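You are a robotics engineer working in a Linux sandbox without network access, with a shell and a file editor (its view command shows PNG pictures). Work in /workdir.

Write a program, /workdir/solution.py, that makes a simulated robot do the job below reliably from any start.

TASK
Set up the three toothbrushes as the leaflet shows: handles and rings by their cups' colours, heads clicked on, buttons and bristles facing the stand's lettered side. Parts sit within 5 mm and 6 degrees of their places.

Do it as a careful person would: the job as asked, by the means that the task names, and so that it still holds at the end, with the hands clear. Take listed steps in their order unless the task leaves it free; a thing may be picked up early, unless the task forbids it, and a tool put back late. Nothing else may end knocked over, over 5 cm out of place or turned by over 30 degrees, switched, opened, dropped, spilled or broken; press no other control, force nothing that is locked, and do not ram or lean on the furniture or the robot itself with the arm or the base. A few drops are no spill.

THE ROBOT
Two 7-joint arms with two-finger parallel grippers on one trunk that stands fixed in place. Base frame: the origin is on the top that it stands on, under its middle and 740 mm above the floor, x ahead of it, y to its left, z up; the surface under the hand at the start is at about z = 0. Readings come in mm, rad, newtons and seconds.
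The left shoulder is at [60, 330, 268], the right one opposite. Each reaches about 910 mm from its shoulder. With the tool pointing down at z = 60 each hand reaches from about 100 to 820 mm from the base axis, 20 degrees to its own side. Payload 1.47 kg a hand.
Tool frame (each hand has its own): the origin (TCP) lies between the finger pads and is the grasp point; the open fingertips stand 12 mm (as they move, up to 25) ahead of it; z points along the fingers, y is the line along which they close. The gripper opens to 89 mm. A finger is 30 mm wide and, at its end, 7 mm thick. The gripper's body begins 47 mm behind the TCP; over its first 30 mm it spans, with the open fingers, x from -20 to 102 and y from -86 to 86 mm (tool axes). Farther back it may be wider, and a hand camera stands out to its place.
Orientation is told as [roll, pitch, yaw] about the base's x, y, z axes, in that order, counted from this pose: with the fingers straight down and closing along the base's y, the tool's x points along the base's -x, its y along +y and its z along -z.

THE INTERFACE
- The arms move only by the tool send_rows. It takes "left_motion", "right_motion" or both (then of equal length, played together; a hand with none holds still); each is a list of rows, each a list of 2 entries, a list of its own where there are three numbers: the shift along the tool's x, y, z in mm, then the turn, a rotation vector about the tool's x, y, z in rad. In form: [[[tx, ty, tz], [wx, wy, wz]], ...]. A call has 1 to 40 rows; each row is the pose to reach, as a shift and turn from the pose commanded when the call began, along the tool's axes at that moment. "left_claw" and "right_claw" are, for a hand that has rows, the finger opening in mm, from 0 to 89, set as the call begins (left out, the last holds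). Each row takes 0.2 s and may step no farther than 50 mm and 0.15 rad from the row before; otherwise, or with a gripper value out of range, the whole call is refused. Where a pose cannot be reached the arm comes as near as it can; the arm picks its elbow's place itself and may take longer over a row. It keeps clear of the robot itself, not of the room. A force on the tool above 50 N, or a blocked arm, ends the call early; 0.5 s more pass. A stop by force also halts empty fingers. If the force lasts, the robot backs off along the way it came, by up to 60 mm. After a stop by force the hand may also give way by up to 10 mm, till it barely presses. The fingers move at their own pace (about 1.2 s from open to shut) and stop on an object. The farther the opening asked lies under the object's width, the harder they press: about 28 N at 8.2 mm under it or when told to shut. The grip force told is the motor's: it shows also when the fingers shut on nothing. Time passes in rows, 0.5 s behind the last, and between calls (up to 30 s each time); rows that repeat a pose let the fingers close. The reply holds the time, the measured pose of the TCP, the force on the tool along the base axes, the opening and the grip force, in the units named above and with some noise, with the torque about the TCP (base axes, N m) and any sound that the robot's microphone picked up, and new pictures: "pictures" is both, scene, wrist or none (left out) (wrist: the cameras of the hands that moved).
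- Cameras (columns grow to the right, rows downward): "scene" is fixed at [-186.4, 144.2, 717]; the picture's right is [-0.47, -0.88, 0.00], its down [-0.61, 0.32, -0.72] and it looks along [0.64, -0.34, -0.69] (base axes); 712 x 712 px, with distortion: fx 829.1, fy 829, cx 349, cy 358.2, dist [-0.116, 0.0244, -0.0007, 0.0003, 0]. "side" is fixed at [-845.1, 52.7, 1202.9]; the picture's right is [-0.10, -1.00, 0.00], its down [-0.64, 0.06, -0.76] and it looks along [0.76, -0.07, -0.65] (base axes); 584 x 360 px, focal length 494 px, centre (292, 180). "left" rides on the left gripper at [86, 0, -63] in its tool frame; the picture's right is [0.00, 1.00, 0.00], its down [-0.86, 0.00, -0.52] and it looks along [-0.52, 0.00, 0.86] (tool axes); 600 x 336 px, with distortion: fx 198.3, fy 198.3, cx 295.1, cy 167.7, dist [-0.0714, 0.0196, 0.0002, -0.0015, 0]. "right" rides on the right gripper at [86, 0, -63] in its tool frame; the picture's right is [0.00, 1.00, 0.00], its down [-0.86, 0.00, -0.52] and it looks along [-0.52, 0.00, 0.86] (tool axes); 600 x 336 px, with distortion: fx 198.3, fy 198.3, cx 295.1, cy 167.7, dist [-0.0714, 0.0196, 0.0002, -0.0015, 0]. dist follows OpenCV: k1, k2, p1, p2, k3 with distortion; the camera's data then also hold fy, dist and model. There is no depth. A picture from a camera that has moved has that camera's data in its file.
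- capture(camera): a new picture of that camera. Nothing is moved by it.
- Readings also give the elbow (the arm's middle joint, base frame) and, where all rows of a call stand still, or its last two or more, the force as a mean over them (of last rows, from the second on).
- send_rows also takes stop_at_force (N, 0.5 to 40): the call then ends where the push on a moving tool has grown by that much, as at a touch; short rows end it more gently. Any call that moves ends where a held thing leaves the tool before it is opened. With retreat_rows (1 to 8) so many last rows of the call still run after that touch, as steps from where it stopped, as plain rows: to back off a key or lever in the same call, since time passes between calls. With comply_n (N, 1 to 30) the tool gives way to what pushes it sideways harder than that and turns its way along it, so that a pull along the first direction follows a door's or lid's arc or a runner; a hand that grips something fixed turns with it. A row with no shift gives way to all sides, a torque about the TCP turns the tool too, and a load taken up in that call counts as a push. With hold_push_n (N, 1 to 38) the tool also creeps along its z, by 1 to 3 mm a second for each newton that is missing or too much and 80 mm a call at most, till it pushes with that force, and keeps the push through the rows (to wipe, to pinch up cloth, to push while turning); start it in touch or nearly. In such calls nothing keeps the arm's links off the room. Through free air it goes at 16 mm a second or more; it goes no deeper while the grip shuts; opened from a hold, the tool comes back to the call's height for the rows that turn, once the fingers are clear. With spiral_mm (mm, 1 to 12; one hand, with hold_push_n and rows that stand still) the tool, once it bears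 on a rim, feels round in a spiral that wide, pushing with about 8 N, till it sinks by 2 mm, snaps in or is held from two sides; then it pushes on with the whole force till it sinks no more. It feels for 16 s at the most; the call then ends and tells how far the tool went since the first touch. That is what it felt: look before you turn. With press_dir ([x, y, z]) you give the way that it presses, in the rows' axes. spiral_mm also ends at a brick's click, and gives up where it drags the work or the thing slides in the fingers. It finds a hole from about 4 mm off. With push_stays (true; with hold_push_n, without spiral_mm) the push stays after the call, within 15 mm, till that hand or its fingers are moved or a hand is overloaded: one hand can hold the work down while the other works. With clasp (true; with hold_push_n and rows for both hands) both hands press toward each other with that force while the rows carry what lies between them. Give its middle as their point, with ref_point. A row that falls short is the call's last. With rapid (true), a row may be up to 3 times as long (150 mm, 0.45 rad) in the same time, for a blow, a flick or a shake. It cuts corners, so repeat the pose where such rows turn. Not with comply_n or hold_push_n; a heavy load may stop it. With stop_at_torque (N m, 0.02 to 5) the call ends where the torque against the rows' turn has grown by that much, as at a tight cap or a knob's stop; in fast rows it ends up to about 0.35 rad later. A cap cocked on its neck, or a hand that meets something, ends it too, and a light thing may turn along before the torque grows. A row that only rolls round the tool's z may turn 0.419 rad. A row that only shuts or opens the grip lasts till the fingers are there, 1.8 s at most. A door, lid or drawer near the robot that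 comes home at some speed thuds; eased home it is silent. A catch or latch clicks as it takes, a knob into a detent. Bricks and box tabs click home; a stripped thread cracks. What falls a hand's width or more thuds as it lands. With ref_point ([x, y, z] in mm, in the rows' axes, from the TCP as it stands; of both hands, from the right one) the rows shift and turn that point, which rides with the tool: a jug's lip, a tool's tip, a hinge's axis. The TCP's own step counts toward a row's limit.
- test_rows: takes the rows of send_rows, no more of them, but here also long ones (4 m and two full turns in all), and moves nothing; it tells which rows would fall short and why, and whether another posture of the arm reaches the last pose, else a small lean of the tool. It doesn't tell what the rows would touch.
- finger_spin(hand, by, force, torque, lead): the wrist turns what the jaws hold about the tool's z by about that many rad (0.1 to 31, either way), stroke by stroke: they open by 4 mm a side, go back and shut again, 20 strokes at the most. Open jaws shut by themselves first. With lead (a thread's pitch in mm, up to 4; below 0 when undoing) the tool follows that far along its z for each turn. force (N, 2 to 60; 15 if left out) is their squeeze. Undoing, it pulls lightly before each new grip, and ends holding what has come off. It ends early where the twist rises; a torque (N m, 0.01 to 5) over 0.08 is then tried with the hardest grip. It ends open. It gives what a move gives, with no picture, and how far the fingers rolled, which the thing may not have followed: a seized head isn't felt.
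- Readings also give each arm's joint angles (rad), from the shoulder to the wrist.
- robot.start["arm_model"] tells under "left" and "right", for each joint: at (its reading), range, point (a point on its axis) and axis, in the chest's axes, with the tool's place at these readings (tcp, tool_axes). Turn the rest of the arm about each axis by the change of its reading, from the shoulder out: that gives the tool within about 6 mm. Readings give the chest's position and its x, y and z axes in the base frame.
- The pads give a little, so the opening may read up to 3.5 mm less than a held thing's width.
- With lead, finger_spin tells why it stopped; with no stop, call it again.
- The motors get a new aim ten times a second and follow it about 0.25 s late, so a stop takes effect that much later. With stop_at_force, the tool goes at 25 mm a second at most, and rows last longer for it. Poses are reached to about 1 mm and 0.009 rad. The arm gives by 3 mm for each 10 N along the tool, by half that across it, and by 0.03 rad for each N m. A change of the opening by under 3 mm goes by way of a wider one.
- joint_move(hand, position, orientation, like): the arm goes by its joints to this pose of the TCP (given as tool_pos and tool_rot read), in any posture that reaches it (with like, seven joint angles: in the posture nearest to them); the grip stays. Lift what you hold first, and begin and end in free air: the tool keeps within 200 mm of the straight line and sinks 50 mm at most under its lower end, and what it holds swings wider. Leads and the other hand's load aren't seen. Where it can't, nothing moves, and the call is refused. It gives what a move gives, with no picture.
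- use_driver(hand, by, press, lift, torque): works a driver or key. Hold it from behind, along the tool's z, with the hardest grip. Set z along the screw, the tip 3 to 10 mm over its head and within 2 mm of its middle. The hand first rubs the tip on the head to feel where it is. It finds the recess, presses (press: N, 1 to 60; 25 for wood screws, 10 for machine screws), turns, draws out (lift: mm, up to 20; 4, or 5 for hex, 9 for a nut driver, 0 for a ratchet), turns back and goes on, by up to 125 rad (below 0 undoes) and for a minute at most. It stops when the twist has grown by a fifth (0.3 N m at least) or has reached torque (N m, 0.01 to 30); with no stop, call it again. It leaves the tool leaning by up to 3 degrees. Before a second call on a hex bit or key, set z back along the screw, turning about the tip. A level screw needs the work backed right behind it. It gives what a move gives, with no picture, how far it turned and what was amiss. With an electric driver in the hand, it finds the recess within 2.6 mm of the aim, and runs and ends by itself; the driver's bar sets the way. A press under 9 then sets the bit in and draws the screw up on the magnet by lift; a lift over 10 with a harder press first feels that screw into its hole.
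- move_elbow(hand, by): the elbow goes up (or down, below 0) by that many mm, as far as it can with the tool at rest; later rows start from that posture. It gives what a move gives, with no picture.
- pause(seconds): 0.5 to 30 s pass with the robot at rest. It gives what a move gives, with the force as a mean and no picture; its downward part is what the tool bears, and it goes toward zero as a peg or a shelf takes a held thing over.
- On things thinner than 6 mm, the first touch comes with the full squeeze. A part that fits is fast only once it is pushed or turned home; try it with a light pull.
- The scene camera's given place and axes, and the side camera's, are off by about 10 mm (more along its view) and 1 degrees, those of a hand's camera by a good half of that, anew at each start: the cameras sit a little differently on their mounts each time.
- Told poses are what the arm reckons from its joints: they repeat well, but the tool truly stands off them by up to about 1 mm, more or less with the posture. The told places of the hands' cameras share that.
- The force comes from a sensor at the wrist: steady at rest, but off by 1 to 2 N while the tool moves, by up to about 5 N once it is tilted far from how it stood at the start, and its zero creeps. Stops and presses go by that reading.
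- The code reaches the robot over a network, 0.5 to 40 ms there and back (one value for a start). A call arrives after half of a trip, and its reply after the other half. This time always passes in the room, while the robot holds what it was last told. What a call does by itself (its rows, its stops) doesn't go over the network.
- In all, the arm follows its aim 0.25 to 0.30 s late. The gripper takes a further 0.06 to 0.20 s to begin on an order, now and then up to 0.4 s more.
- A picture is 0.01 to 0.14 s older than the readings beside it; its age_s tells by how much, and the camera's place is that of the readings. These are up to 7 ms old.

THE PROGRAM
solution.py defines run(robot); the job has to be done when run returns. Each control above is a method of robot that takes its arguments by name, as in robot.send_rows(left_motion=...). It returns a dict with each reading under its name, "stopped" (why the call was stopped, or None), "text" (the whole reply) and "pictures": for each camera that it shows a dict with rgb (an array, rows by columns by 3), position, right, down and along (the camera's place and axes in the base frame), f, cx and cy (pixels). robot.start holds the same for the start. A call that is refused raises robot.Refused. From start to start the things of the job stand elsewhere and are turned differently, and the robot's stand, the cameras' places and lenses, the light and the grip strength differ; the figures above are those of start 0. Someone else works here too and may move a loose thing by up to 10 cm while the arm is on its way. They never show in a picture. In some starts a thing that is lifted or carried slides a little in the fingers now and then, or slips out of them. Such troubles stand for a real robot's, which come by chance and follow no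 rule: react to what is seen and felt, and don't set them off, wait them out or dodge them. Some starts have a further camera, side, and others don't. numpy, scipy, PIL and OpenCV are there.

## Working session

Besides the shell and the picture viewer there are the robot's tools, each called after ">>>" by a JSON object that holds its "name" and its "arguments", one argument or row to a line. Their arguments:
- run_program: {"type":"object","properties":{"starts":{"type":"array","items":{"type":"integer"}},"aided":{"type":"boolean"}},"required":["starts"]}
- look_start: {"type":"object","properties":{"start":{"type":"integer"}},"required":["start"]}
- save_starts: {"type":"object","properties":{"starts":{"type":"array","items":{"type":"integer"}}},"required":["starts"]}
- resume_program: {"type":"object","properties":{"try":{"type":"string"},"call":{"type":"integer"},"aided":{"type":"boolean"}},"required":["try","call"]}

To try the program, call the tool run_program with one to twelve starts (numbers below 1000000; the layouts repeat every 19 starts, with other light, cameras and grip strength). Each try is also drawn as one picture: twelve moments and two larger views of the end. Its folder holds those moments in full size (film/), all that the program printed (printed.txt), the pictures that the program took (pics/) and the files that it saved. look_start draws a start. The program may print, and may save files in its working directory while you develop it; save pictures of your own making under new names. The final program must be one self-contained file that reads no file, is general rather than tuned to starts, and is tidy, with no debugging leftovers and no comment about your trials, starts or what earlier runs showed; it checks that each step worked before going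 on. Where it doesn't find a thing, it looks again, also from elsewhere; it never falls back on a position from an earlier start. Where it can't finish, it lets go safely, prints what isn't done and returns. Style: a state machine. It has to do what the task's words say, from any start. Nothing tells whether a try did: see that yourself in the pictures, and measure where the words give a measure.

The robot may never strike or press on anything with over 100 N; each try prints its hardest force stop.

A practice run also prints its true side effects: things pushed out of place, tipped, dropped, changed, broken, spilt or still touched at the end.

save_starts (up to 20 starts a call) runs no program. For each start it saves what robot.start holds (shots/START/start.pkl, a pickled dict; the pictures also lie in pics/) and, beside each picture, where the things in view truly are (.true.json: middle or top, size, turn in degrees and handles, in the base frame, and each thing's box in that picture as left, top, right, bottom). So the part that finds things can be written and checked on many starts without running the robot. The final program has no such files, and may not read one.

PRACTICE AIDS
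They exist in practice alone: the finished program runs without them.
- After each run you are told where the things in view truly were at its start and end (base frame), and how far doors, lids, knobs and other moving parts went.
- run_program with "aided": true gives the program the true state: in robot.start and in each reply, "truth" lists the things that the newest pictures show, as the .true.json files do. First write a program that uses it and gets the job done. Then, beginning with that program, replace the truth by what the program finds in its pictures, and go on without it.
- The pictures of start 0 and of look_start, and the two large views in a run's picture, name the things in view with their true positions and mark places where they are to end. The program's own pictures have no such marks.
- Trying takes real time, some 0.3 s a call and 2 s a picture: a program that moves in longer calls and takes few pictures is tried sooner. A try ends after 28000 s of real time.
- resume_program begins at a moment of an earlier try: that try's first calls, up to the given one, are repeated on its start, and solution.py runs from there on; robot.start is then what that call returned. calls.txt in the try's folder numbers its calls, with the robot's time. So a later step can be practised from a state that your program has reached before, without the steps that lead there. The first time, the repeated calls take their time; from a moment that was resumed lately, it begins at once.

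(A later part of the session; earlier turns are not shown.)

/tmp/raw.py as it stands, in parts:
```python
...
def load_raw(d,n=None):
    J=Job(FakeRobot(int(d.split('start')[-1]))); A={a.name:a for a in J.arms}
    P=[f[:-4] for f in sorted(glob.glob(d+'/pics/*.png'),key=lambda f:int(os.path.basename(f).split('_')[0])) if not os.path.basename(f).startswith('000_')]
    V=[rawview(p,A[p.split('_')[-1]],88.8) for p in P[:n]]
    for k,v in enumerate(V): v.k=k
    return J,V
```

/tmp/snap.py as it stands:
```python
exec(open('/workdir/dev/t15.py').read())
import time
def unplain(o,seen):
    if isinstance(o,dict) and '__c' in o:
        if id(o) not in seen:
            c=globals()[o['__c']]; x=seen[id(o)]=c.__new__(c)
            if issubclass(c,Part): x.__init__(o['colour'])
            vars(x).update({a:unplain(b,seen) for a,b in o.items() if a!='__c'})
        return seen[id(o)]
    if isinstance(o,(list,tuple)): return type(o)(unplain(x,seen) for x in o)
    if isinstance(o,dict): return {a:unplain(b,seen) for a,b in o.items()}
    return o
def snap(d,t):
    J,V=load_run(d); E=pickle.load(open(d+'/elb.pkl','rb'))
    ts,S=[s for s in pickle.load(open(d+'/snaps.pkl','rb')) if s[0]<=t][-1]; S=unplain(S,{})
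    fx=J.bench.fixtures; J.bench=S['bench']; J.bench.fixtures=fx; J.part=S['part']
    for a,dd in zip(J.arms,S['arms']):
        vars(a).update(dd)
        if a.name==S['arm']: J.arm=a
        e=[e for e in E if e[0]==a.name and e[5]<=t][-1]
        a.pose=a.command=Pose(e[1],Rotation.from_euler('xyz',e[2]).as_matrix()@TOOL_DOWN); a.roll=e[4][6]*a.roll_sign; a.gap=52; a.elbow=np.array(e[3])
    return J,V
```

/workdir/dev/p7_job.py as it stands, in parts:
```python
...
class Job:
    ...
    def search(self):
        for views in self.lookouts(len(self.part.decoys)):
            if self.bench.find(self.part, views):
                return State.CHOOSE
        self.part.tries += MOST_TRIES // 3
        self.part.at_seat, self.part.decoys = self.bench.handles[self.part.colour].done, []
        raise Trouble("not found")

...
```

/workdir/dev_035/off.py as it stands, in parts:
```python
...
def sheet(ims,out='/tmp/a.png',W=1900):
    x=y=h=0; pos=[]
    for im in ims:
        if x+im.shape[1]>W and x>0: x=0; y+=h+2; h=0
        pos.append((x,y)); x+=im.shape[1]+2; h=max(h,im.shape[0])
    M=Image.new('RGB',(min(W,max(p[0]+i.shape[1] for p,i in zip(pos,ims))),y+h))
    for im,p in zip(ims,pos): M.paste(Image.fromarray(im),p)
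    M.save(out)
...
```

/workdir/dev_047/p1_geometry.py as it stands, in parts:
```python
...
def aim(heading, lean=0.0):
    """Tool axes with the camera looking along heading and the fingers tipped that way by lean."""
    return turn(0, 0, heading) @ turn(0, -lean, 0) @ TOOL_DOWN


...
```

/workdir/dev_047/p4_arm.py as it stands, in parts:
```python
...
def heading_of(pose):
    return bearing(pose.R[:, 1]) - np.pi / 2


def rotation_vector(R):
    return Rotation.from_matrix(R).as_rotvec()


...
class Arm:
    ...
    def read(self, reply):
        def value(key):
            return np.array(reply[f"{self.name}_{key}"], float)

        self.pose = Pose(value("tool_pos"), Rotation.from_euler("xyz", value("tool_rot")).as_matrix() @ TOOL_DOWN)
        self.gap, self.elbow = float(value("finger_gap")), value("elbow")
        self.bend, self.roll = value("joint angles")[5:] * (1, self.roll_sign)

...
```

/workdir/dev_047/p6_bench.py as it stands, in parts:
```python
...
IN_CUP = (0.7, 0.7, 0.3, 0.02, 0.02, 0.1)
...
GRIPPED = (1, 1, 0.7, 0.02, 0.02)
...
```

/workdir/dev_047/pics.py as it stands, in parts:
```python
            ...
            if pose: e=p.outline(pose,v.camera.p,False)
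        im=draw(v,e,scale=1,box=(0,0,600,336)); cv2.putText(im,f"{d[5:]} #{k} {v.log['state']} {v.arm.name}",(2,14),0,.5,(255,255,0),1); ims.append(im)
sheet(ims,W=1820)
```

>>> {"name": "run_program", "arguments": {
  "starts": [200,201,202,203,204,205,206,207,208,209,210,211]
}}

```text
start 200: the program ran to its end; ended at 801 s after 557 calls; force stops 0; side effects: none; picture: runs/047_start200/film.png
truly, at the start (base frame, mm): charging stand middle [333.0, -100.0, 17.0], turned -60.0 degrees; pink toothbrush handle middle [163.0, 113.0, 88.0], turned -15.0 degrees; pink ring middle [399.0, -298.0, 4.0], turned -14.0 degrees; yellow toothbrush handle middle [212.0, 64.0, 88.0], turned -70.0 degrees; yellow ring middle [217.0, -149.0, 4.0], turned 109.0 degrees; teal toothbrush handle middle [113.0, 163.0, 88.0], turned -35.0 degrees; teal ring middle [231.0, -289.0, 4.0], turned -174.0 degrees; brush head middle [486.0, -213.0, 52.0], turned -65.0 degrees; brush head middle [529.0, -256.0, 52.0], turned -30.0 degrees; brush head middle [572.0, -299.0, 52.0], turned -10.0 degrees; leaflet middle [475.0, 48.0, 133.0], turned -41.0 degrees
truly, at the end (base frame, mm): charging stand middle [334.0, -100.0, 17.0], turned -60.0 degrees; pink toothbrush handle middle [300.0, -31.0, 91.0], turned -61.0 degrees; pink ring middle [300.0, -31.0, 150.0], turned -70.0 degrees; yellow toothbrush handle middle [339.0, -97.0, 91.0], turned -62.0 degrees; yellow ring middle [338.0, -97.0, 150.0], turned 54.0 degrees; teal toothbrush handle middle [377.0, -162.0, 91.0], turned -59.0 degrees; teal ring middle [378.0, -162.0, 150.0], turned 11.0 degrees; brush head middle [337.0, -98.0, 194.0], turned -59.0 degrees; brush head middle [376.0, -163.0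, 194.0], turned -60.0 degrees; brush head middle [299.0, -32.0, 194.0], turned -60.0 degrees; leaflet middle [475.0, 48.0, 133.0], turned -41.0 degrees
The three toothbrushes are set up.

start 201: the program ran to its end; ended at 581 s after 418 calls; force stops 0; side effects: none; picture: runs/047_start201/film.png
truly, at the start (base frame, mm): charging stand middle [398.0, -138.0, 17.0], turned -37.0 degrees; pink toothbrush handle middle [269.0, 78.0, 88.0], turned -15.0 degrees; pink ring middle [290.0, -230.0, 4.0], turned 74.0 degrees; yellow toothbrush handle middle [318.0, 28.0, 88.0], turned -70.0 degrees; yellow ring middle [241.0, -195.0, 4.0], turned -163.0 degrees; teal toothbrush handle middle [219.0, 127.0, 88.0], turned -35.0 degrees; teal ring middle [397.0, -301.0, 4.0], turned -104.0 degrees; brush head middle [592.0, -248.0, 52.0], turned -65.0 degrees; brush head middle [636.0, -291.0, 52.0], turned -30.0 degrees; brush head middle [678.0, -334.0, 52.0], turned -10.0 degrees; leaflet middle [700.0, -124.0, 133.0], turned -45.0 degrees
truly, at the end (base frame, mm): charging stand middle [398.0, -138.0, 17.0], turned -37.0 degrees; pink toothbrush handle middle [341.0, -87.0, 91.0], turned -36.0 degrees; pink ring middle [340.0, -87.0, 150.0], turned 143.0 degrees; yellow toothbrush handle middle [402.0, -133.0, 91.0], turned -38.0 degrees; yellow ring middle [403.0, -134.0, 150.0], turned 166.0 degrees; teal toothbrush handle middle [463.0, -178.0, 91.0], turned -38.0 degrees; teal ring middle [463.0, -178.0, 150.0], turned -115.0 degrees; brush head middle [402.0, -135.0, 194.0], turned -36.0 degrees; brush head middle [462.0, -180.0, 194.0], turned -38.0 degrees; brush head middle [340.0, -88.0, 194.0], turned -37.0 degrees
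The three toothbrushes are set up.

start 202: the program ran to its end; ended at 876 s after 600 calls; force stops 0; side effects: none; picture: runs/047_start202/film.png
truly, at the start (base frame, mm): charging stand middle [458.0, -207.0, 17.0], turned -67.0 degrees; pink toothbrush handle middle [269.0, 7.0, 88.0], turned -15.0 degrees; pink ring middle [349.0, -271.0, 4.0], turned -145.0 degrees; yellow toothbrush handle middle [318.0, -42.0, 88.0], turned -70.0 degrees; yellow ring middle [187.0, -232.0, 4.0], turned -174.0 degrees; teal toothbrush handle middle [219.0, 57.0, 88.0], turned -35.0 degrees; teal ring middle [321.0, -234.0, 4.0], turned 85.0 degrees; brush head middle [592.0, -319.0, 52.0], turned -65.0 degrees; brush head middle [636.0, -362.0, 52.0], turned -30.0 degrees; brush head middle [678.0, -405.0, 52.0], turned -10.0 degrees; leaflet middle [639.0, -93.0, 133.0], turned -49.0 degrees
truly, at the end (base frame, mm): charging stand middle [458.0, -207.0, 17.0], turned -67.0 degrees; pink toothbrush handle middle [435.0, -134.0, 91.0], turned -68.0 degrees; pink ring middle [435.0, -133.0, 150.0], turned 113.0 degrees; yellow toothbrush handle middle [464.0, -204.0, 91.0], turned -68.0 degrees; yellow ring middle [464.0, -204.0, 150.0], turned -173.0 degrees; teal toothbrush handle middle [494.0, -275.0, 91.0], turned -68.0 degrees; teal ring middle [494.0, -275.0, 150.0], turned -178.0 degrees; brush head middle [463.0, -205.0, 194.0], turned -68.0 degrees; brush head middle [492.0, -275.0, 194.0], turned -68.0 degrees; brush head middle [433.0, -134.0, 194.0], turned -67.0 degrees; leaflet middle [639.0, -93.0, 133.0], turned -49.0 degrees
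place (yellow ring): it doesn't go into its place
place (yellow ring): it slipped out of the fingers
The three toothbrushes are set up.

start 203: the program ran to its end; ended at 608 s after 428 calls; force stops 0; side effects: none; picture: runs/047_start203/film.png
truly, at the start (base frame, mm): charging stand middle [390.0, -155.0, 17.0], turned -25.0 degrees; pink toothbrush handle middle [233.0, 42.0, 88.0], turned -15.0 degrees; pink ring middle [490.0, -294.0, 4.0], turned 122.0 degrees; yellow toothbrush handle middle [283.0, -7.0, 88.0], turned -70.0 degrees; yellow ring middle [172.0, -335.0, 4.0], turned -73.0 degrees; teal toothbrush handle middle [184.0, 92.0, 88.0], turned -35.0 degrees; teal ring middle [317.0, -265.0, 4.0], turned 120.0 degrees; brush head middle [557.0, -284.0, 52.0], turned -65.0 degrees; brush head middle [600.0, -327.0, 52.0], turned -30.0 degrees; brush head middle [643.0, -369.0, 52.0], turned -10.0 degrees; leaflet middle [564.0, 20.0, 133.0], turned -46.0 degrees
truly, at the end (base frame, mm): charging stand middle [390.0, -155.0, 17.0], turned -25.0 degrees; pink toothbrush handle middle [324.0, -117.0, 91.0], turned -24.0 degrees; pink ring middle [324.0, -117.0, 150.0], turned -17.0 degrees; yellow toothbrush handle middle [394.0, -150.0, 91.0], turned -25.0 degrees; yellow ring middle [394.0, -150.0, 150.0], turned 169.0 degrees; teal toothbrush handle middle [462.0, -182.0, 91.0], turned -25.0 degrees; teal ring middle [462.0, -182.0, 150.0], turned -120.0 degrees; brush head middle [393.0, -151.0, 194.0], turned -24.0 degrees; brush head middle [323.0, -118.0, 194.0], turned -25.0 degrees; brush head middle [461.0, -183.0, 194.0], turned -25.0 degrees; leaflet middle [564.0, 20.0, 133.0], turned -46.0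 degrees
The three toothbrushes are set up.

start 204: the program ran to its end; ended at 1302 s after 862 calls; force stops 0; side effects: none; picture: runs/047_start204/film.png
truly, at the start (base frame, mm): charging stand middle [430.0, 109.0, 17.0], turned -80.0 degrees; pink toothbrush handle middle [445.0, 365.0, 88.0], turned -60.0 degrees; pink ring middle [142.0, 63.0, 4.0], turned 93.0 degrees; yellow toothbrush handle middle [445.0, 295.0, 88.0], turned -115.0 degrees; yellow ring middle [374.0, 267.0, 4.0], turned -167.0 degrees; teal toothbrush handle middle [445.0, 435.0, 88.0], turned -80.0 degrees; teal ring middle [209.0, 232.0, 4.0], turned 104.0 degrees; brush head middle [443.0, -94.0, 52.0], turned -110.0 degrees; brush head middle [443.0, -155.0, 52.0], turned -75.0 degrees; brush head middle [444.0, -216.0, 52.0], turned -55.0 degrees; leaflet middle [631.0, 109.0, 133.0], turned -88.0 degrees
truly, at the end (base frame, mm): charging stand middle [430.0, 109.0, 17.0], turned -80.0 degrees; pink toothbrush handle middle [424.0, 185.0, 91.0], turned -80.0 degrees; pink ring middle [424.0, 185.0, 150.0], turned 122.0 degrees; yellow toothbrush handle middle [437.0, 109.0, 91.0], turned -82.0 degrees; yellow ring middle [437.0, 110.0, 150.0], turned -88.0 degrees; teal toothbrush handle middle [450.0, 35.0, 91.0], turned -81.0 degrees; teal ring middle [450.0, 35.0, 150.0], turned 173.0 degrees; brush head middle [435.0, 109.0, 194.0], turned -80.0 degrees; brush head middle [448.0, 34.0, 194.0], turned -80.0 degrees; brush head middle [422.0, 185.0, 194.0], turned -81.0 degrees
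pick (yellow ring): the fingers didn't close on it
place (yellow ring): stopped in row 7 (left hand): the held thing left the tool; the commanded pose is now the measured one
pick (yellow ring): the fingers met something on the way down
place (head for the pink handle): stopped in row 8 (left hand): the held thing left the tool; the commanded pose is now the measured one
carry (head for the teal handle): it slipped out of the fingers
The three toothbrushes are set up.

start 205: the program ran to its end; ended at 772 s after 511 calls; force stops 0; side effects: none; picture: runs/047_start205/film.png
truly, at the start (base frame, mm): charging stand middle [420.0, 209.0, 17.0], turned -93.0 degrees; pink toothbrush handle middle [445.0, 465.0, 88.0], turned -60.0 degrees; pink ring middle [264.0, 140.0, 4.0], turned -44.0 degrees; yellow toothbrush handle middle [445.0, 395.0, 88.0], turned -115.0 degrees; yellow ring middle [340.0, 361.0, 4.0], turned 16.0 degrees; teal toothbrush handle middle [445.0, 535.0, 88.0], turned -80.0 degrees; teal ring middle [282.0, 380.0, 4.0], turned 17.0 degrees; brush head middle [443.0, 6.0, 52.0], turned -110.0 degrees; brush head middle [443.0, -55.0, 52.0], turned -75.0 degrees; brush head middle [444.0, -116.0, 52.0], turned -55.0 degrees; leaflet middle [616.0, 97.0, 133.0], turned -98.0 degrees
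truly, at the end (base frame, mm): charging stand middle [420.0, 209.0, 17.0], turned -93.0 degrees; pink toothbrush handle middle [431.0, 285.0, 91.0], turned -92.0 degrees; pink ring middle [431.0, 285.0, 150.0], turned 112.0 degrees; yellow toothbrush handle middle [426.0, 208.0, 91.0], turned -93.0 degrees; yellow ring middle [426.0, 208.0, 150.0], turned 110.0 degrees; teal toothbrush handle middle [423.0, 132.0, 91.0], turned -95.0 degrees; teal ring middle [423.0, 132.0, 150.0], turned -145.0 degrees; brush head middle [424.0, 208.0, 194.0], turned -93.0 degrees; brush head middle [429.0, 285.0, 194.0], turned -94.0 degrees; brush head middle [421.0, 132.0, 194.0], turned -93.0 degrees
pick (head for the pink handle): it slipped out of the fingers
The three toothbrushes are set up.

start 206: the program ran to its end; ended at 739 s after 514 calls; force stops 0; side effects: none; picture: runs/047_start206/film.png
truly, at the start (base frame, mm): charging stand middle [408.0, 214.0, 17.0], turned -70.0 degrees; pink toothbrush handle middle [445.0, 465.0, 88.0], turned -60.0 degrees; pink ring middle [128.0, 142.0, 4.0], turned 76.0 degrees; yellow toothbrush handle middle [445.0, 395.0, 88.0], turned -115.0 degrees; yellow ring middle [235.0, 296.0, 4.0], turned -92.0 degrees; teal toothbrush handle middle [445.0, 535.0, 88.0], turned -80.0 degrees; teal ring middle [225.0, 198.0, 4.0], turned -17.0 degrees; brush head middle [443.0, 6.0, 52.0], turned -110.0 degrees; brush head middle [443.0, -55.0, 52.0], turned -75.0 degrees; brush head middle [444.0, -116.0, 52.0], turned -55.0 degrees; leaflet middle [623.0, 58.0, 133.0], turned -86.0 degrees
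truly, at the end (base frame, mm): charging stand middle [408.0, 214.0, 17.0], turned -70.0 degrees; pink toothbrush handle middle [387.0, 288.0, 91.0], turned -69.0 degrees; pink ring middle [387.0, 288.0, 150.0], turned 38.0 degrees; yellow toothbrush handle middle [414.0, 216.0, 91.0], turned -70.0 degrees; yellow ring middle [414.0, 215.0, 150.0], turned -55.0 degrees; teal toothbrush handle middle [441.0, 145.0, 91.0], turned -70.0 degrees; teal ring middle [440.0, 145.0, 150.0], turned 64.0 degrees; brush head middle [386.0, 287.0, 194.0], turned -70.0 degrees; brush head middle [439.0, 144.0, 194.0], turned -69.0 degrees; brush head middle [413.0, 215.0, 194.0], turned -69.0 degrees
pick (pink ring): it slipped out of the fingers
The three toothbrushes are set up.

start 207: the program ran to its end; ended at 950 s after 634 calls; force stops 0; side effects: none; picture: runs/047_start207/film.png
truly, at the start (base frame, mm): charging stand middle [247.0, -135.0, 17.0], turned 160.0 degrees; pink toothbrush handle middle [163.0, 113.0, 88.0], turned -15.0 degrees; pink ring middle [334.0, -297.0, 4.0], turned 153.0 degrees; yellow toothbrush handle middle [212.0, 64.0, 88.0], turned -70.0 degrees; yellow ring middle [208.0, -327.0, 4.0], turned 34.0 degrees; teal toothbrush handle middle [113.0, 163.0, 88.0], turned -35.0 degrees; teal ring middle [267.0, -332.0, 4.0], turned -46.0 degrees; brush head middle [486.0, -213.0, 52.0], turned -65.0 degrees; brush head middle [529.0, -256.0, 52.0], turned -30.0 degrees; brush head middle [572.0, -299.0, 52.0], turned -10.0 degrees; leaflet middle [615.0, -56.0, 133.0], turned -48.0 degrees
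truly, at the end (base frame, mm): charging stand middle [247.0, -135.0, 17.0], turned 160.0 degrees; pink toothbrush handle middle [317.0, -166.0, 91.0], turned 159.0 degrees; pink ring middle [317.0, -166.0, 150.0], turned -5.0 degrees; yellow toothbrush handle middle [245.0, -141.0, 91.0], turned 159.0 degrees; yellow ring middle [244.0, -141.0, 150.0], turned -61.0 degrees; teal toothbrush handle middle [174.0, -114.0, 91.0], turned 158.0 degrees; teal ring middle [174.0, -114.0, 150.0], turned 22.0 degrees; brush head middle [317.0, -165.0, 194.0], turned 160.0 degrees; brush head middle [246.0, -139.0, 194.0], turned 159.0 degrees; brush head middle [174.0, -112.0, 194.0], turned 160.0 degrees; leaflet middle [615.0, -56.0, 133.0], turned -48.0 degrees
locate (teal handle): the right hand fell short of its aim
locate (teal handle): the right hand fell short of its aim
pick (teal handle): the fingers didn't close on it
nudge (head for the yellow handle): no hand can get at it
nudge (head for the yellow handle): no hand can get at it
The three toothbrushes are set up.

start 208: the program ran to its end; ended at 699 s after 466 calls; force stops 0; side effects: none; picture: runs/047_start208/film.png
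truly, at the start (base frame, mm): charging stand middle [385.0, -90.0, 17.0], turned -132.0 degrees; pink toothbrush handle middle [445.0, 165.0, 88.0], turned -60.0 degrees; pink ring middle [268.0, -295.0, 4.0], turned -164.0 degrees; yellow toothbrush handle middle [445.0, 95.0, 88.0], turned -115.0 degrees; yellow ring middle [256.0, 102.0, 4.0], turned -172.0 degrees; teal toothbrush handle middle [445.0, 235.0, 88.0], turned -80.0 degrees; teal ring middle [211.0, -21.0, 4.0], turned -96.0 degrees; brush head middle [443.0, -294.0, 52.0], turned -110.0 degrees; brush head middle [443.0, -355.0, 52.0], turned -75.0 degrees; brush head middle [444.0, -416.0, 52.0], turned -55.0 degrees; leaflet middle [651.0, -262.0, 133.0], turned -93.0 degrees
truly, at the end (base frame, mm): charging stand middle [385.0, -90.0, 17.0], turned -132.0 degrees; pink toothbrush handle middle [441.0, -38.0, 91.0], turned -130.0 degrees; pink ring middle [442.0, -38.0, 150.0], turned -165.0 degrees; yellow toothbrush handle middle [390.0, -94.0, 91.0], turned -133.0 degrees; yellow ring middle [390.0, -94.0, 150.0], turned 25.0 degrees; teal toothbrush handle middle [340.0, -151.0, 91.0], turned -133.0 degrees; teal ring middle [340.0, -150.0, 150.0], turned 101.0 degrees; brush head middle [389.0, -93.0, 194.0], turned -132.0 degrees; brush head middle [339.0, -150.0, 194.0], turned -132.0 degrees; brush head middle [440.0, -36.0, 194.0], turned -132.0 degrees; leaflet middle [651.0, -262.0, 133.0], turned -93.0 degrees
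The three toothbrushes are set up.

start 209: the program ran to its end; ended at 783 s after 553 calls; force stops 0; side effects: none; picture: runs/047_start209/film.png
truly, at the start (base frame, mm): charging stand middle [430.0, -117.0, 17.0], turned -99.0 degrees; pink toothbrush handle middle [269.0, 78.0, 88.0], turned -15.0 degrees; pink ring middle [511.0, -245.0, 4.0], turned -56.0 degrees; yellow toothbrush handle middle [318.0, 28.0, 88.0], turned -70.0 degrees; yellow ring middle [228.0, -176.0, 4.0], turned -40.0 degrees; teal toothbrush handle middle [219.0, 127.0, 88.0], turned -35.0 degrees; teal ring middle [257.0, -235.0, 4.0], turned -79.0 degrees; brush head middle [592.0, -248.0, 52.0], turned -65.0 degrees; brush head middle [636.0, -291.0, 52.0], turned -30.0 degrees; brush head middle [678.0, -334.0, 52.0], turned -10.0 degrees; leaflet middle [642.0, 26.0, 133.0], turned -45.0 degrees
truly, at the end (base frame, mm): charging stand middle [430.0, -117.0, 17.0], turned -99.0 degrees; pink toothbrush handle middle [448.0, -43.0, 91.0], turned -99.0 degrees; pink ring middle [448.0, -42.0, 150.0], turned -130.0 degrees; yellow toothbrush handle middle [437.0, -118.0, 91.0], turned -99.0 degrees; yellow ring middle [437.0, -118.0, 150.0], turned -155.0 degrees; teal toothbrush handle middle [425.0, -193.0, 91.0], turned -99.0 degrees; teal ring middle [425.0, -194.0, 150.0], turned -72.0 degrees; brush head middle [435.0, -118.0, 194.0], turned -98.0 degrees; brush head middle [446.0, -42.0, 194.0], turned -99.0 degrees; brush head middle [423.0, -193.0, 194.0], turned -99.0 degrees
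The three toothbrushes are set up.

start 210: the program ran to its end; ended at 684 s after 465 calls; force stops 0; side effects: none; picture: runs/047_start210/film.png
truly, at the start (base frame, mm): charging stand middle [407.0, -133.0, 17.0], turned -80.0 degrees; pink toothbrush handle middle [445.0, 165.0, 88.0], turned -60.0 degrees; pink ring middle [305.0, -241.0, 4.0], turned 166.0 degrees; yellow toothbrush handle middle [445.0, 95.0, 88.0], turned -115.0 degrees; yellow ring middle [361.0, 84.0, 4.0], turned 60.0 degrees; teal toothbrush handle middle [445.0, 235.0, 88.0], turned -80.0 degrees; teal ring middle [266.0, -74.0, 4.0], turned 54.0 degrees; brush head middle [443.0, -294.0, 52.0], turned -110.0 degrees; brush head middle [443.0, -355.0, 52.0], turned -75.0 degrees; brush head middle [444.0, -416.0, 52.0], turned -55.0 degrees; leaflet middle [619.0, -85.0, 133.0], turned -90.0 degrees
truly, at the end (base frame, mm): charging stand middle [407.0, -133.0, 17.0], turned -80.0 degrees; pink toothbrush handle middle [399.0, -56.0, 91.0], turned -82.0 degrees; pink ring middle [399.0, -56.0, 150.0], turned 157.0 degrees; yellow toothbrush handle middle [412.0, -132.0, 91.0], turned -79.0 degrees; yellow ring middle [412.0, -133.0, 150.0], turned 174.0 degrees; teal toothbrush handle middle [426.0, -206.0, 91.0], turned -81.0 degrees; teal ring middle [425.0, -206.0, 150.0], turned -154.0 degrees; brush head middle [411.0, -133.0, 194.0], turned -79.0 degrees; brush head middle [424.0, -206.0, 194.0], turned -79.0 degrees; brush head middle [397.0, -56.0, 194.0], turned -80.0 degrees
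The three toothbrushes are set up.

start 211: the program ran to its end; ended at 649 s after 473 calls; force stops 0; side effects: none; picture: runs/047_start211/film.png
truly, at the start (base frame, mm): charging stand middle [375.0, -178.0, 17.0], turned 109.0 degrees; pink toothbrush handle middle [269.0, 78.0, 88.0], turned -15.0 degrees; pink ring middle [451.0, -356.0, 4.0], turned 159.0 degrees; yellow toothbrush handle middle [318.0, 28.0, 88.0], turned -70.0 degrees; yellow ring middle [202.0, -184.0, 4.0], turned -162.0 degrees; teal toothbrush handle middle [219.0, 127.0, 88.0], turned -35.0 degrees; teal ring middle [317.0, -313.0, 4.0], turned 131.0 degrees; brush head middle [592.0, -248.0, 52.0], turned -65.0 degrees; brush head middle [636.0, -291.0, 52.0], turned -30.0 degrees; brush head middle [678.0, -334.0, 52.0], turned -10.0 degrees; leaflet middle [622.0, -42.0, 133.0], turned -41.0 degrees
truly, at the end (base frame, mm): charging stand middle [375.0, -178.0, 17.0], turned 109.0 degrees; pink toothbrush handle middle [395.0, -252.0, 91.0], turned 110.0 degrees; pink ring middle [395.0, -252.0, 150.0], turned -66.0 degrees; yellow toothbrush handle middle [370.0, -180.0, 91.0], turned 110.0 degrees; yellow ring middle [371.0, -180.0, 150.0], turned 172.0 degrees; teal toothbrush handle middle [344.0, -108.0, 91.0], turned 110.0 degrees; teal ring middle [345.0, -107.0, 150.0], turned -74.0 degrees; brush head middle [372.0, -179.0, 194.0], turned 110.0 degrees; brush head middle [397.0, -252.0, 194.0], turned 109.0 degrees; brush head middle [346.0, -107.0, 194.0], turned 109.0 degrees
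The three toothbrushes are set up.
```

```bash
cd /workdir; cp solution.py dev/solution_047.py; cat /tmp/raw.py; ls runs/047_start202 runs/047_start202/pics | head -30; head -5 runs/047_start202/calls.txt
```

```text
exec(open('/tmp/snap.py').read())
def load_raw(d,n=None):
    J=Job(FakeRobot(int(d.split('start')[-1]))); A={a.name:a for a in J.arms}
    P=[f[:-4] for f in sorted(glob.glob(d+'/pics/*.png'),key=lambda f:int(os.path.basename(f).split('_')[0])) if not os.path.basename(f).startswith('000_')]
    V=[rawview(p,A[p.split('_')[-1]],88.8) for p in P[:n]]
    for k,v in enumerate(V): v.k=k
    return J,V
runs/047_start202:
calls.txt
film
film.png
pics
printed.txt
solution.py

runs/047_start202/pics:
000_left.json
000_left.png
000_right.json
000_right.png
000_scene.json
000_scene.png
000_side.json
000_side.png
003_left.json
003_left.png
009_left.json
009_left.png
015_left.json
015_left.png
018_right.json
018_right.png
024_right.json
024_right.png
030_right.json
030_right.png
038_right.json
1 0.1 s test_rows
2 1.8 s send_rows
3 2.6 s send_rows
4 2.7 s test_rows
5 4.8 s send_rows
```

View /workdir/runs/047_start202/film.png

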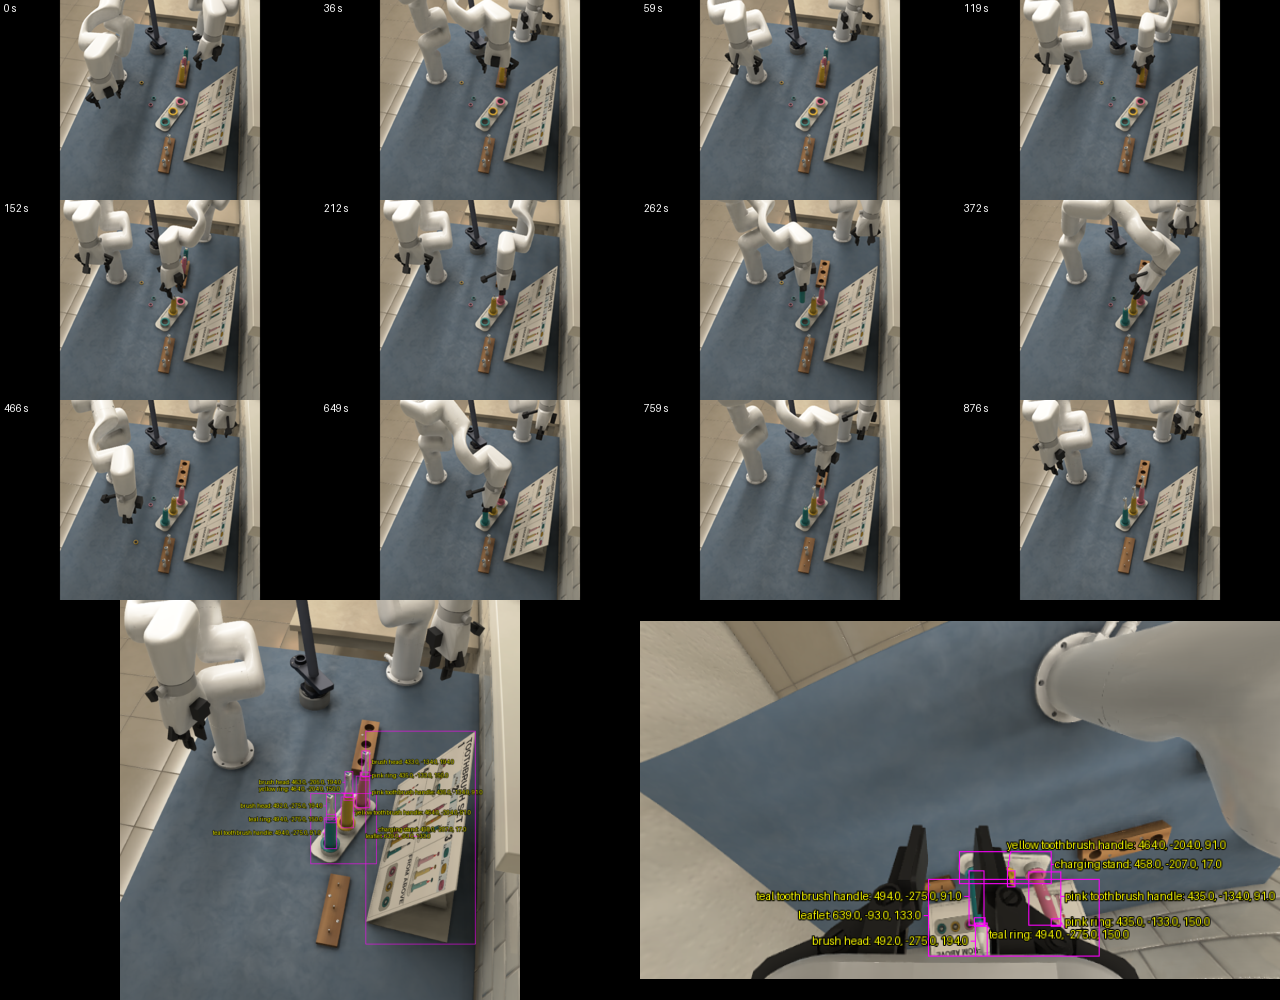

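```bash
cd /workdir; cat > /tmp/ls.py <<'EOF'
exec(open('/tmp/raw.py').read())
d=sys.argv[1]; J,V=load_raw(d)
T={int(l.split()[0].split('-')[0]):l.split()[1] for l in open(d+'/calls.txt') if l[0].isdigit()}
for v in V[int(sys.argv[2]):int(sys.argv[3])]:
    n=int(os.path.basename(v.path).split('_')[0]); R=v.tool.R
    print(v.k,os.path.basename(v.path),v.tool.p.round(),'hd %.0f lean %.0f'%(np.degrees(heading_of(v.tool)),np.degrees(rotation_vector(aim(heading_of(v.tool)).T@R)[1])))
EOF
python3 /tmp/ls.py runs/047_start202 27 42; echo; python3 /tmp/ls.py runs/047_start206 30 44; echo; python3 /tmp/ls.py runs/047_start204 26 50; echo;  python3 /tmp/ls.py runs/047_start207 18 70
```

```text
27 202_right [219.  56. 200.] hd -265 lean -0
28 215_right [ 494. -275.  224.] hd 63 lean -0
29 219_right [ 493. -275.  179.] hd 62 lean 0
30 232_right [ 493. -275.  202.] hd 43 lean 0
31 239_right [ 184. -232.   91.] hd 64 lean 30
32 243_right [ 188. -228.   95.] hd 85 lean 36
33 254_right [ 464. -202.  221.] hd 83 lean 36
34 272_right [ 465. -196.  220.] hd 82 lean 36
35 290_right [ 467. -191.  220.] hd 82 lean 36
36 308_right [ 466. -194.  221.] hd 82 lean 36
37 339_right [ 500. -445.  260.] hd 51 lean -0
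38 344_right [ 501. -446.  260.] hd -195 lean -0
39 349_right [ 500. -445.  259.] hd -80 lean -0
40 358_right [ 498. -453.   91.] hd 45 lean 0
41 362_right [ 499. -452.   91.] hd 45 lean 0

30 238_left [235. 295.  96.] hd 20 lean 24
31 249_left [414. 216. 221.] hd 61 lean 24
32 261_left [414. 215. 238.] hd 21 lean -0
33 269_left [125. 142. 142.] hd -0 lean 30
34 282_left [129. 140.  95.] hd -240 lean -24
35 298_left [126. 141. 261.] hd -5 lean -0
36 305_left [126. 142. 261.] hd -251 lean -0
37 313_left [126. 141. 261.] hd -136 lean 0
38 333_left [127. 140. 142.] hd -20 lean 30
39 341_left [128. 139.  96.] hd -260 lean -24
40 352_left [387. 286. 221.] hd 61 lean -24
41 364_left [386. 287. 238.] hd 21 lean -15
42 369_left [222. 198. 142.] hd -0 lean 15
43 401_right [224. 199.  92.] hd -80 lean 0

26 212_left [450.  36. 226.] hd 50 lean -0
27 216_left [449.  36. 181.] hd 48 lean 0
28 233_left [450.  35. 204.] hd 10 lean -0
29 238_left [374. 267.  93.] hd 20 lean -0
30 242_left [375. 267.  93.] hd 40 lean -0
31 256_left [374. 267.  92.] hd 80 lean 0
32 259_left [316. 278.  92.] hd 80 lean 0
33 262_left [384. 316.  92.] hd 80 lean -0
34 266_left [377. 322.  92.] hd 20 lean -0
35 270_left [377. 321.  93.] hd 40 lean -0
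36 287_left [429. 143. 261.] hd 38 lean -0
37 292_left [429. 141. 261.] hd -207 lean 0
38 297_left [429. 141. 261.] hd -93 lean -0
39 304_left [400. 242.  91.] hd -40 lean -15
40 309_left [400. 240.  92.] hd -80 lean 0
41 320_left [400. 240.  96.] hd -80 lean -24
42 336_left [437. 109. 222.] hd 10 lean -24
43 346_left [436. 110. 238.] hd 9 lean -0
44 353_left [139.  63.  92.] hd -0 lean 15
45 373_right [142.  63.  91.] hd -20 lean -0
46 383_right [424. 184. 214.] hd 10 lean -0
47 396_right [422. 184. 237.] hd 10 lean -15
48 419_left [208. 235.  92.] hd -0 lean 30
49 451_left [210. 233.  96.] hd -60 lean 24

18 152_right [ 245. -140.  203.] hd -110 lean -0
19 161_right [154. 118. 200.] hd 45 lean -15
20 164_right [197.  76. 200.] hd 45 lean -15
21 168_right [189. 154. 200.] hd 45 lean -15
22 173_right [163. 114. 200.] hd 45 lean -15
23 185_right [163. 114. 200.] hd -243 lean -0
24 200_right [ 317. -165.  225.] hd -69 lean -0
25 204_right [ 317. -165.  179.] hd -69 lean -1
26 220_right [ 317. -165.  203.] hd -110 lean -0
27 228_right [104. 171. 200.] hd 5 lean 15
28 233_right [133. 165. 156.] hd -67 lean 30
29 251_right [134. 167. 155.] hd -107 lean 1
30 261_right [132. 166. 156.] hd -107 lean 0
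31 264_right [118. 119. 155.] hd -107 lean 0
32 269_right [181.  96. 239.] hd -236 lean 0
33 275_right [134. 168. 190.] hd -263 lean -12
34 293_right [138. 168. 189.] hd 16 lean -0
35 296_right [155. 110. 189.] hd 16 lean -0
36 300_right [186. 182. 189.] hd 16 lean -0
37 306_right [117. 173. 181.] hd -159 lean -15
38 309_right [167. 193. 180.] hd -159 lean -15
39 322_right [109. 183. 230.] hd -59 lean 30
40 336_left [114. 183. 179.] hd -232 lean -36
41 349_left [324. -25. 147.] hd -100 lean -47
42 362_left [325. -25. 196.] hd -190 lean 0
43 366_left [325. -22. 196.] hd -214 lean 0
44 377_left [ 172. -116.  225.] hd -150 lean -0
45 381_left [ 172. -116.  225.] hd -147 lean -0
46 395_left [ 174. -114.  204.] hd -111 lean 0
47 408_right [ 209. -328.  141.] hd 45 lean 30
48 415_right [ 212. -321.   94.] hd 45 lean 36
49 432_right [ 247. -142.  220.] hd -50 lean 36
50 449_right [ 250. -149.  220.] hd -50 lean 36
51 466_right [ 246. -143.  236.] hd -110 lean 0
52 474_right [ 335. -298.   91.] hd 65 lean 15
53 478_right [ 335. -293.   93.] hd 65 lean 12
54 492_right [ 317. -165.  218.] hd -90 lean 12
55 503_right [ 317. -165.  237.] hd -110 lean 0
56 512_right [ 267. -333.  141.] hd 45 lean 15
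57 520_right [ 268. -330.   94.] hd -175 lean -24
58 531_right [ 173. -114.  219.] hd -109 lean -24
59 541_right [ 173. -111.  236.] hd -109 lean 0
60 548_right [ 532. -255.  134.] hd 45 lean -0
61 556_right [ 531. -253.  134.] hd 61 lean -0
62 563_right [ 488. -213.  134.] hd 45 lean -15
63 567_right [ 488. -211.  134.] hd 25 lean -12
64 580_right [ 317. -163.  292.] hd -109 lean -12
65 585_right [ 318. -164.  246.] hd -109 lean -12
66 596_right [ 316. -165.  276.] hd -109 lean -0
67 603_right [ 571. -292.  133.] hd 45 lean -0
68 607_right [ 573. -295.  133.] hd 80 lean -0
69 620_right [ 174. -112.  291.] hd -110 lean -0
```

```bash
cd /workdir; cat > /tmp/rp.py <<'EOF'
exec(open('/tmp/raw.py').read())
ims=[]; box=eval(os.environ.get('BOX','(0,0,600,336)')); sc=float(os.environ.get('SC',1))
for a in sys.argv[1:]:
    d,ks=a.split(':'); P=[f for f in sorted(glob.glob(d+'/pics/*.png'),key=lambda f:int(os.path.basename(f).split('_')[0])) if not os.path.basename(f).startswith('000_')]
    for k in ks.split(','):
        im=cv2.imread(P[int(k)])[box[1]:box[3],box[0]:box[2],::-1]; im=cv2.resize(im,None,fx=sc,fy=sc,interpolation=cv2.INTER_CUBIC); cv2.putText(im,f"{d[-3:]} #{k}",(2,14),0,.5,(255,255,0),1); ims.append(im)
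sheet(ims,W=1820)
EOF
BOX='(240,150,360,270)' SC=2.5 python3 /tmp/rp.py runs/047_start202:32,33,34,35,36 runs/047_start206:31,34,39,40 runs/047_start207:49,50,58
```

```text
(no output)
```

View /tmp/a.png

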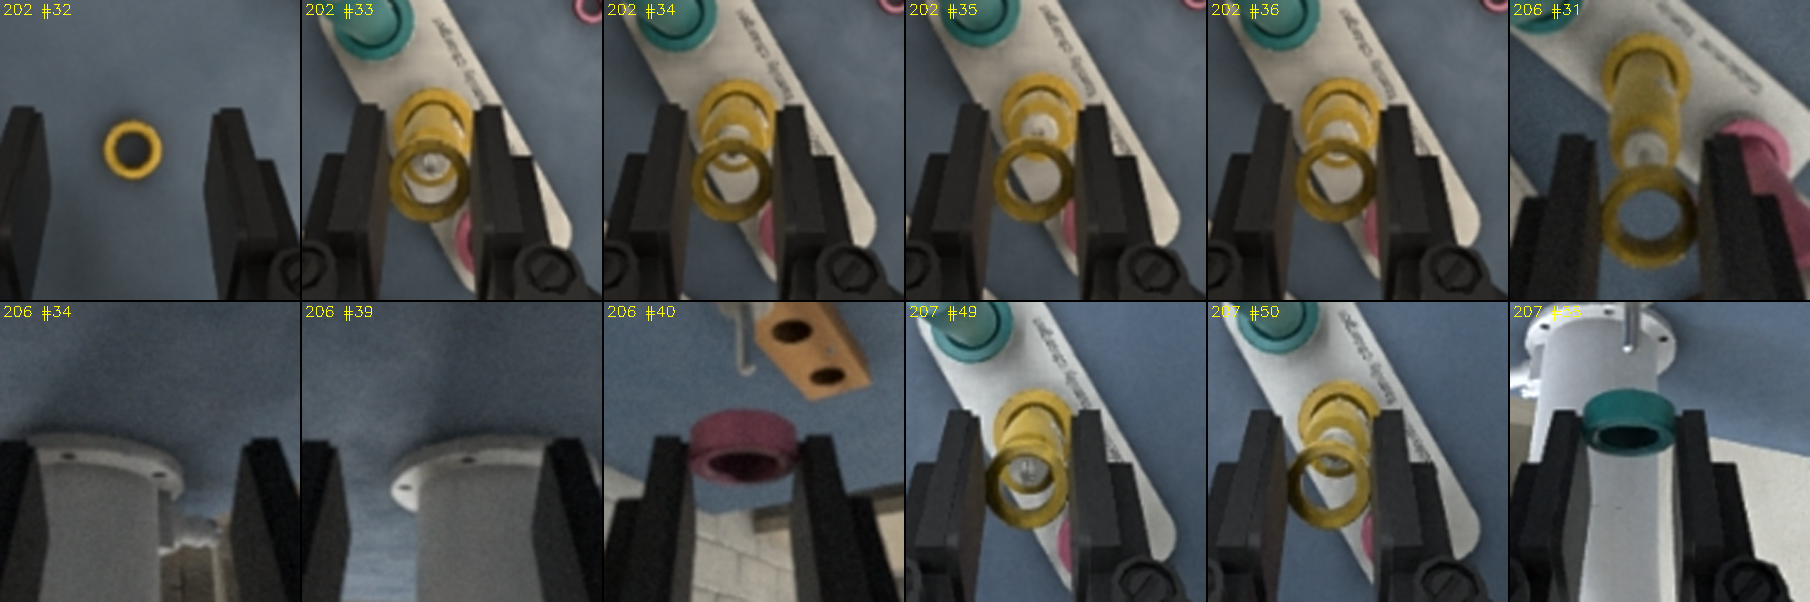

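```bash
cd /workdir; cat > /tmp/st3.py <<'EOF'
import re,glob,collections
C=collections.defaultdict(list)
for d in sorted(glob.glob('runs/0[34]*_start*')):
    L=[l for l in open(d+'/printed.txt').read().split('\n') if not l.startswith('....')]
    for i,l in enumerate(L):
        if re.search(r'\] pick \w+ ring',l):
            t='\n'.join(L[i+1:i+12]); h=re.search(r'hover \w+ \(\[(\S+), (\S+)\], 1.0\)  roll',t.split('\n')[0])
            g=re.search(r'ring GRIPPED a=(\S+) d=(\[.*?\]) err (\[.*?\]).*\n.*grip (\[.*?\]).*\n.*IN_CUP\+ a=(\S+) d=\[.*?\] err (\[.*?\]).* tilt (\S+)/.*\n.*push (\w+)',t)
            if h and g: C[float(h[2])].append((d[5:],*g.groups()))
for k in sorted(C):
    print(k,len(C[k]),'fails',sum(x[-1]=='False' for x in C[k]))
    if k>20:
        for x in C[k]: print('   ',*x)
EOF
python3 /tmp/st3.py
```

```text
-36.0 4 fails 1
-24.0 3 fails 0
-12.0 13 fails 0
0.0 63 fails 0
12.0 1 fails 0
24.0 9 fails 0
    032_start34 0.29 [ 0.  -0.8 -0.1] [ 1.6 -0.3 -0.4] [0. 0. 0.] 0.99 [-0.3  0.3 -0.2] 0.4 True
    032_start36 0.84 [-0.9  0.  -0.1] [-2.  -2.   0.1] [-0.2 -0.9  0.2] 1.00 [-1.1 -0.2  0.1] 0.4 True
    032_start37 0.46 [-0.4  0.2 -0.6] [ 0.2 -1.7 -0.5] [ 0.3 -0.4  1.7] 0.99 [-1.8  0.   0.1] 0.4 True
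    032_start40 0.58 [-0.2 -1.3  0.4] [-0.6 -1.5  0.3] [0. 0. 0.] 0.94 [ 0.1 -0.9 -0.1] 0.4 True
    035_start150 0.60 [-0.6  0.3 -0.2] [-0.7 -0.6 -0.2] [0. 0. 0.] 0.97 [-1.3  0.4 -0.1] 0.4 True
    035_start156 0.70 [ 0.1  0.3 -0.5] [ 0.6 -1.2 -0.3] [0.4 0.2 0.3] 0.99 [0.4 0.4 0.2] 0.4 True
    036_start171 1.00 [-0.6  0.  -0.3] [-0.9  0.2  0.7] [0.5 0.1 0.4] 0.69 [ 0.5 -0.5  0.1] 0.2 True
    041_start179 0.96 [ 0.6  0.4 -0.4] [ 0.7 -0.   0.9] [0.3 0.7 0.4] 0.90 [ 0.  -0.7  0. ] 0.8 True
    041_start182 0.48 [-0.7 -0.  -0.7] [ 0.3  1.1 -0.6] [0. 0. 0.] 1.00 [ 0.1 -0.2  0.1] 0.1 True
36.0 6 fails 1
    032_start41 0.48 [ 0.1 -0.1 -0.1] [2.9 0.4 0.1] [0. 0. 0.] 1.00 [0.4 1.2 0. ] 0.2 True
    032_start44 0.40 [ 0.3 -0.3  0.3] [ 0.4 -0.4  0.7] [0. 0. 0.] 1.00 [-0.5  0.3  0.2] 0.9 True
    034_start100 0.68 [-0.7 -0.1 -0.1] [-0.2 -0.7  0. ] [-0.   0.7  0.1] 0.99 [-0.1  0.2 -0.1] 0.6 True
    034_start119 0.50 [ 0.  -0.  -0.2] [-1.4  0.7 -0.6] [0. 0. 0.] 1.00 [ 0.1 -0.9 -0.2] 0.2 True
    034_start138 0.65 [-0.8 -0.3 -0.3] [-1.6  0.6 -0.1] [0.2 0.9 0.2] 1.00 [ 0.3 -2.  -0.1] 0.6 True
    041_start181 0.26 [1.2 1.1 0.6] [0.  1.4 0.6] [-0.8 -0.1 -4.8] 0.88 [-1.  -0.2 -0.2] 0.1 False
```

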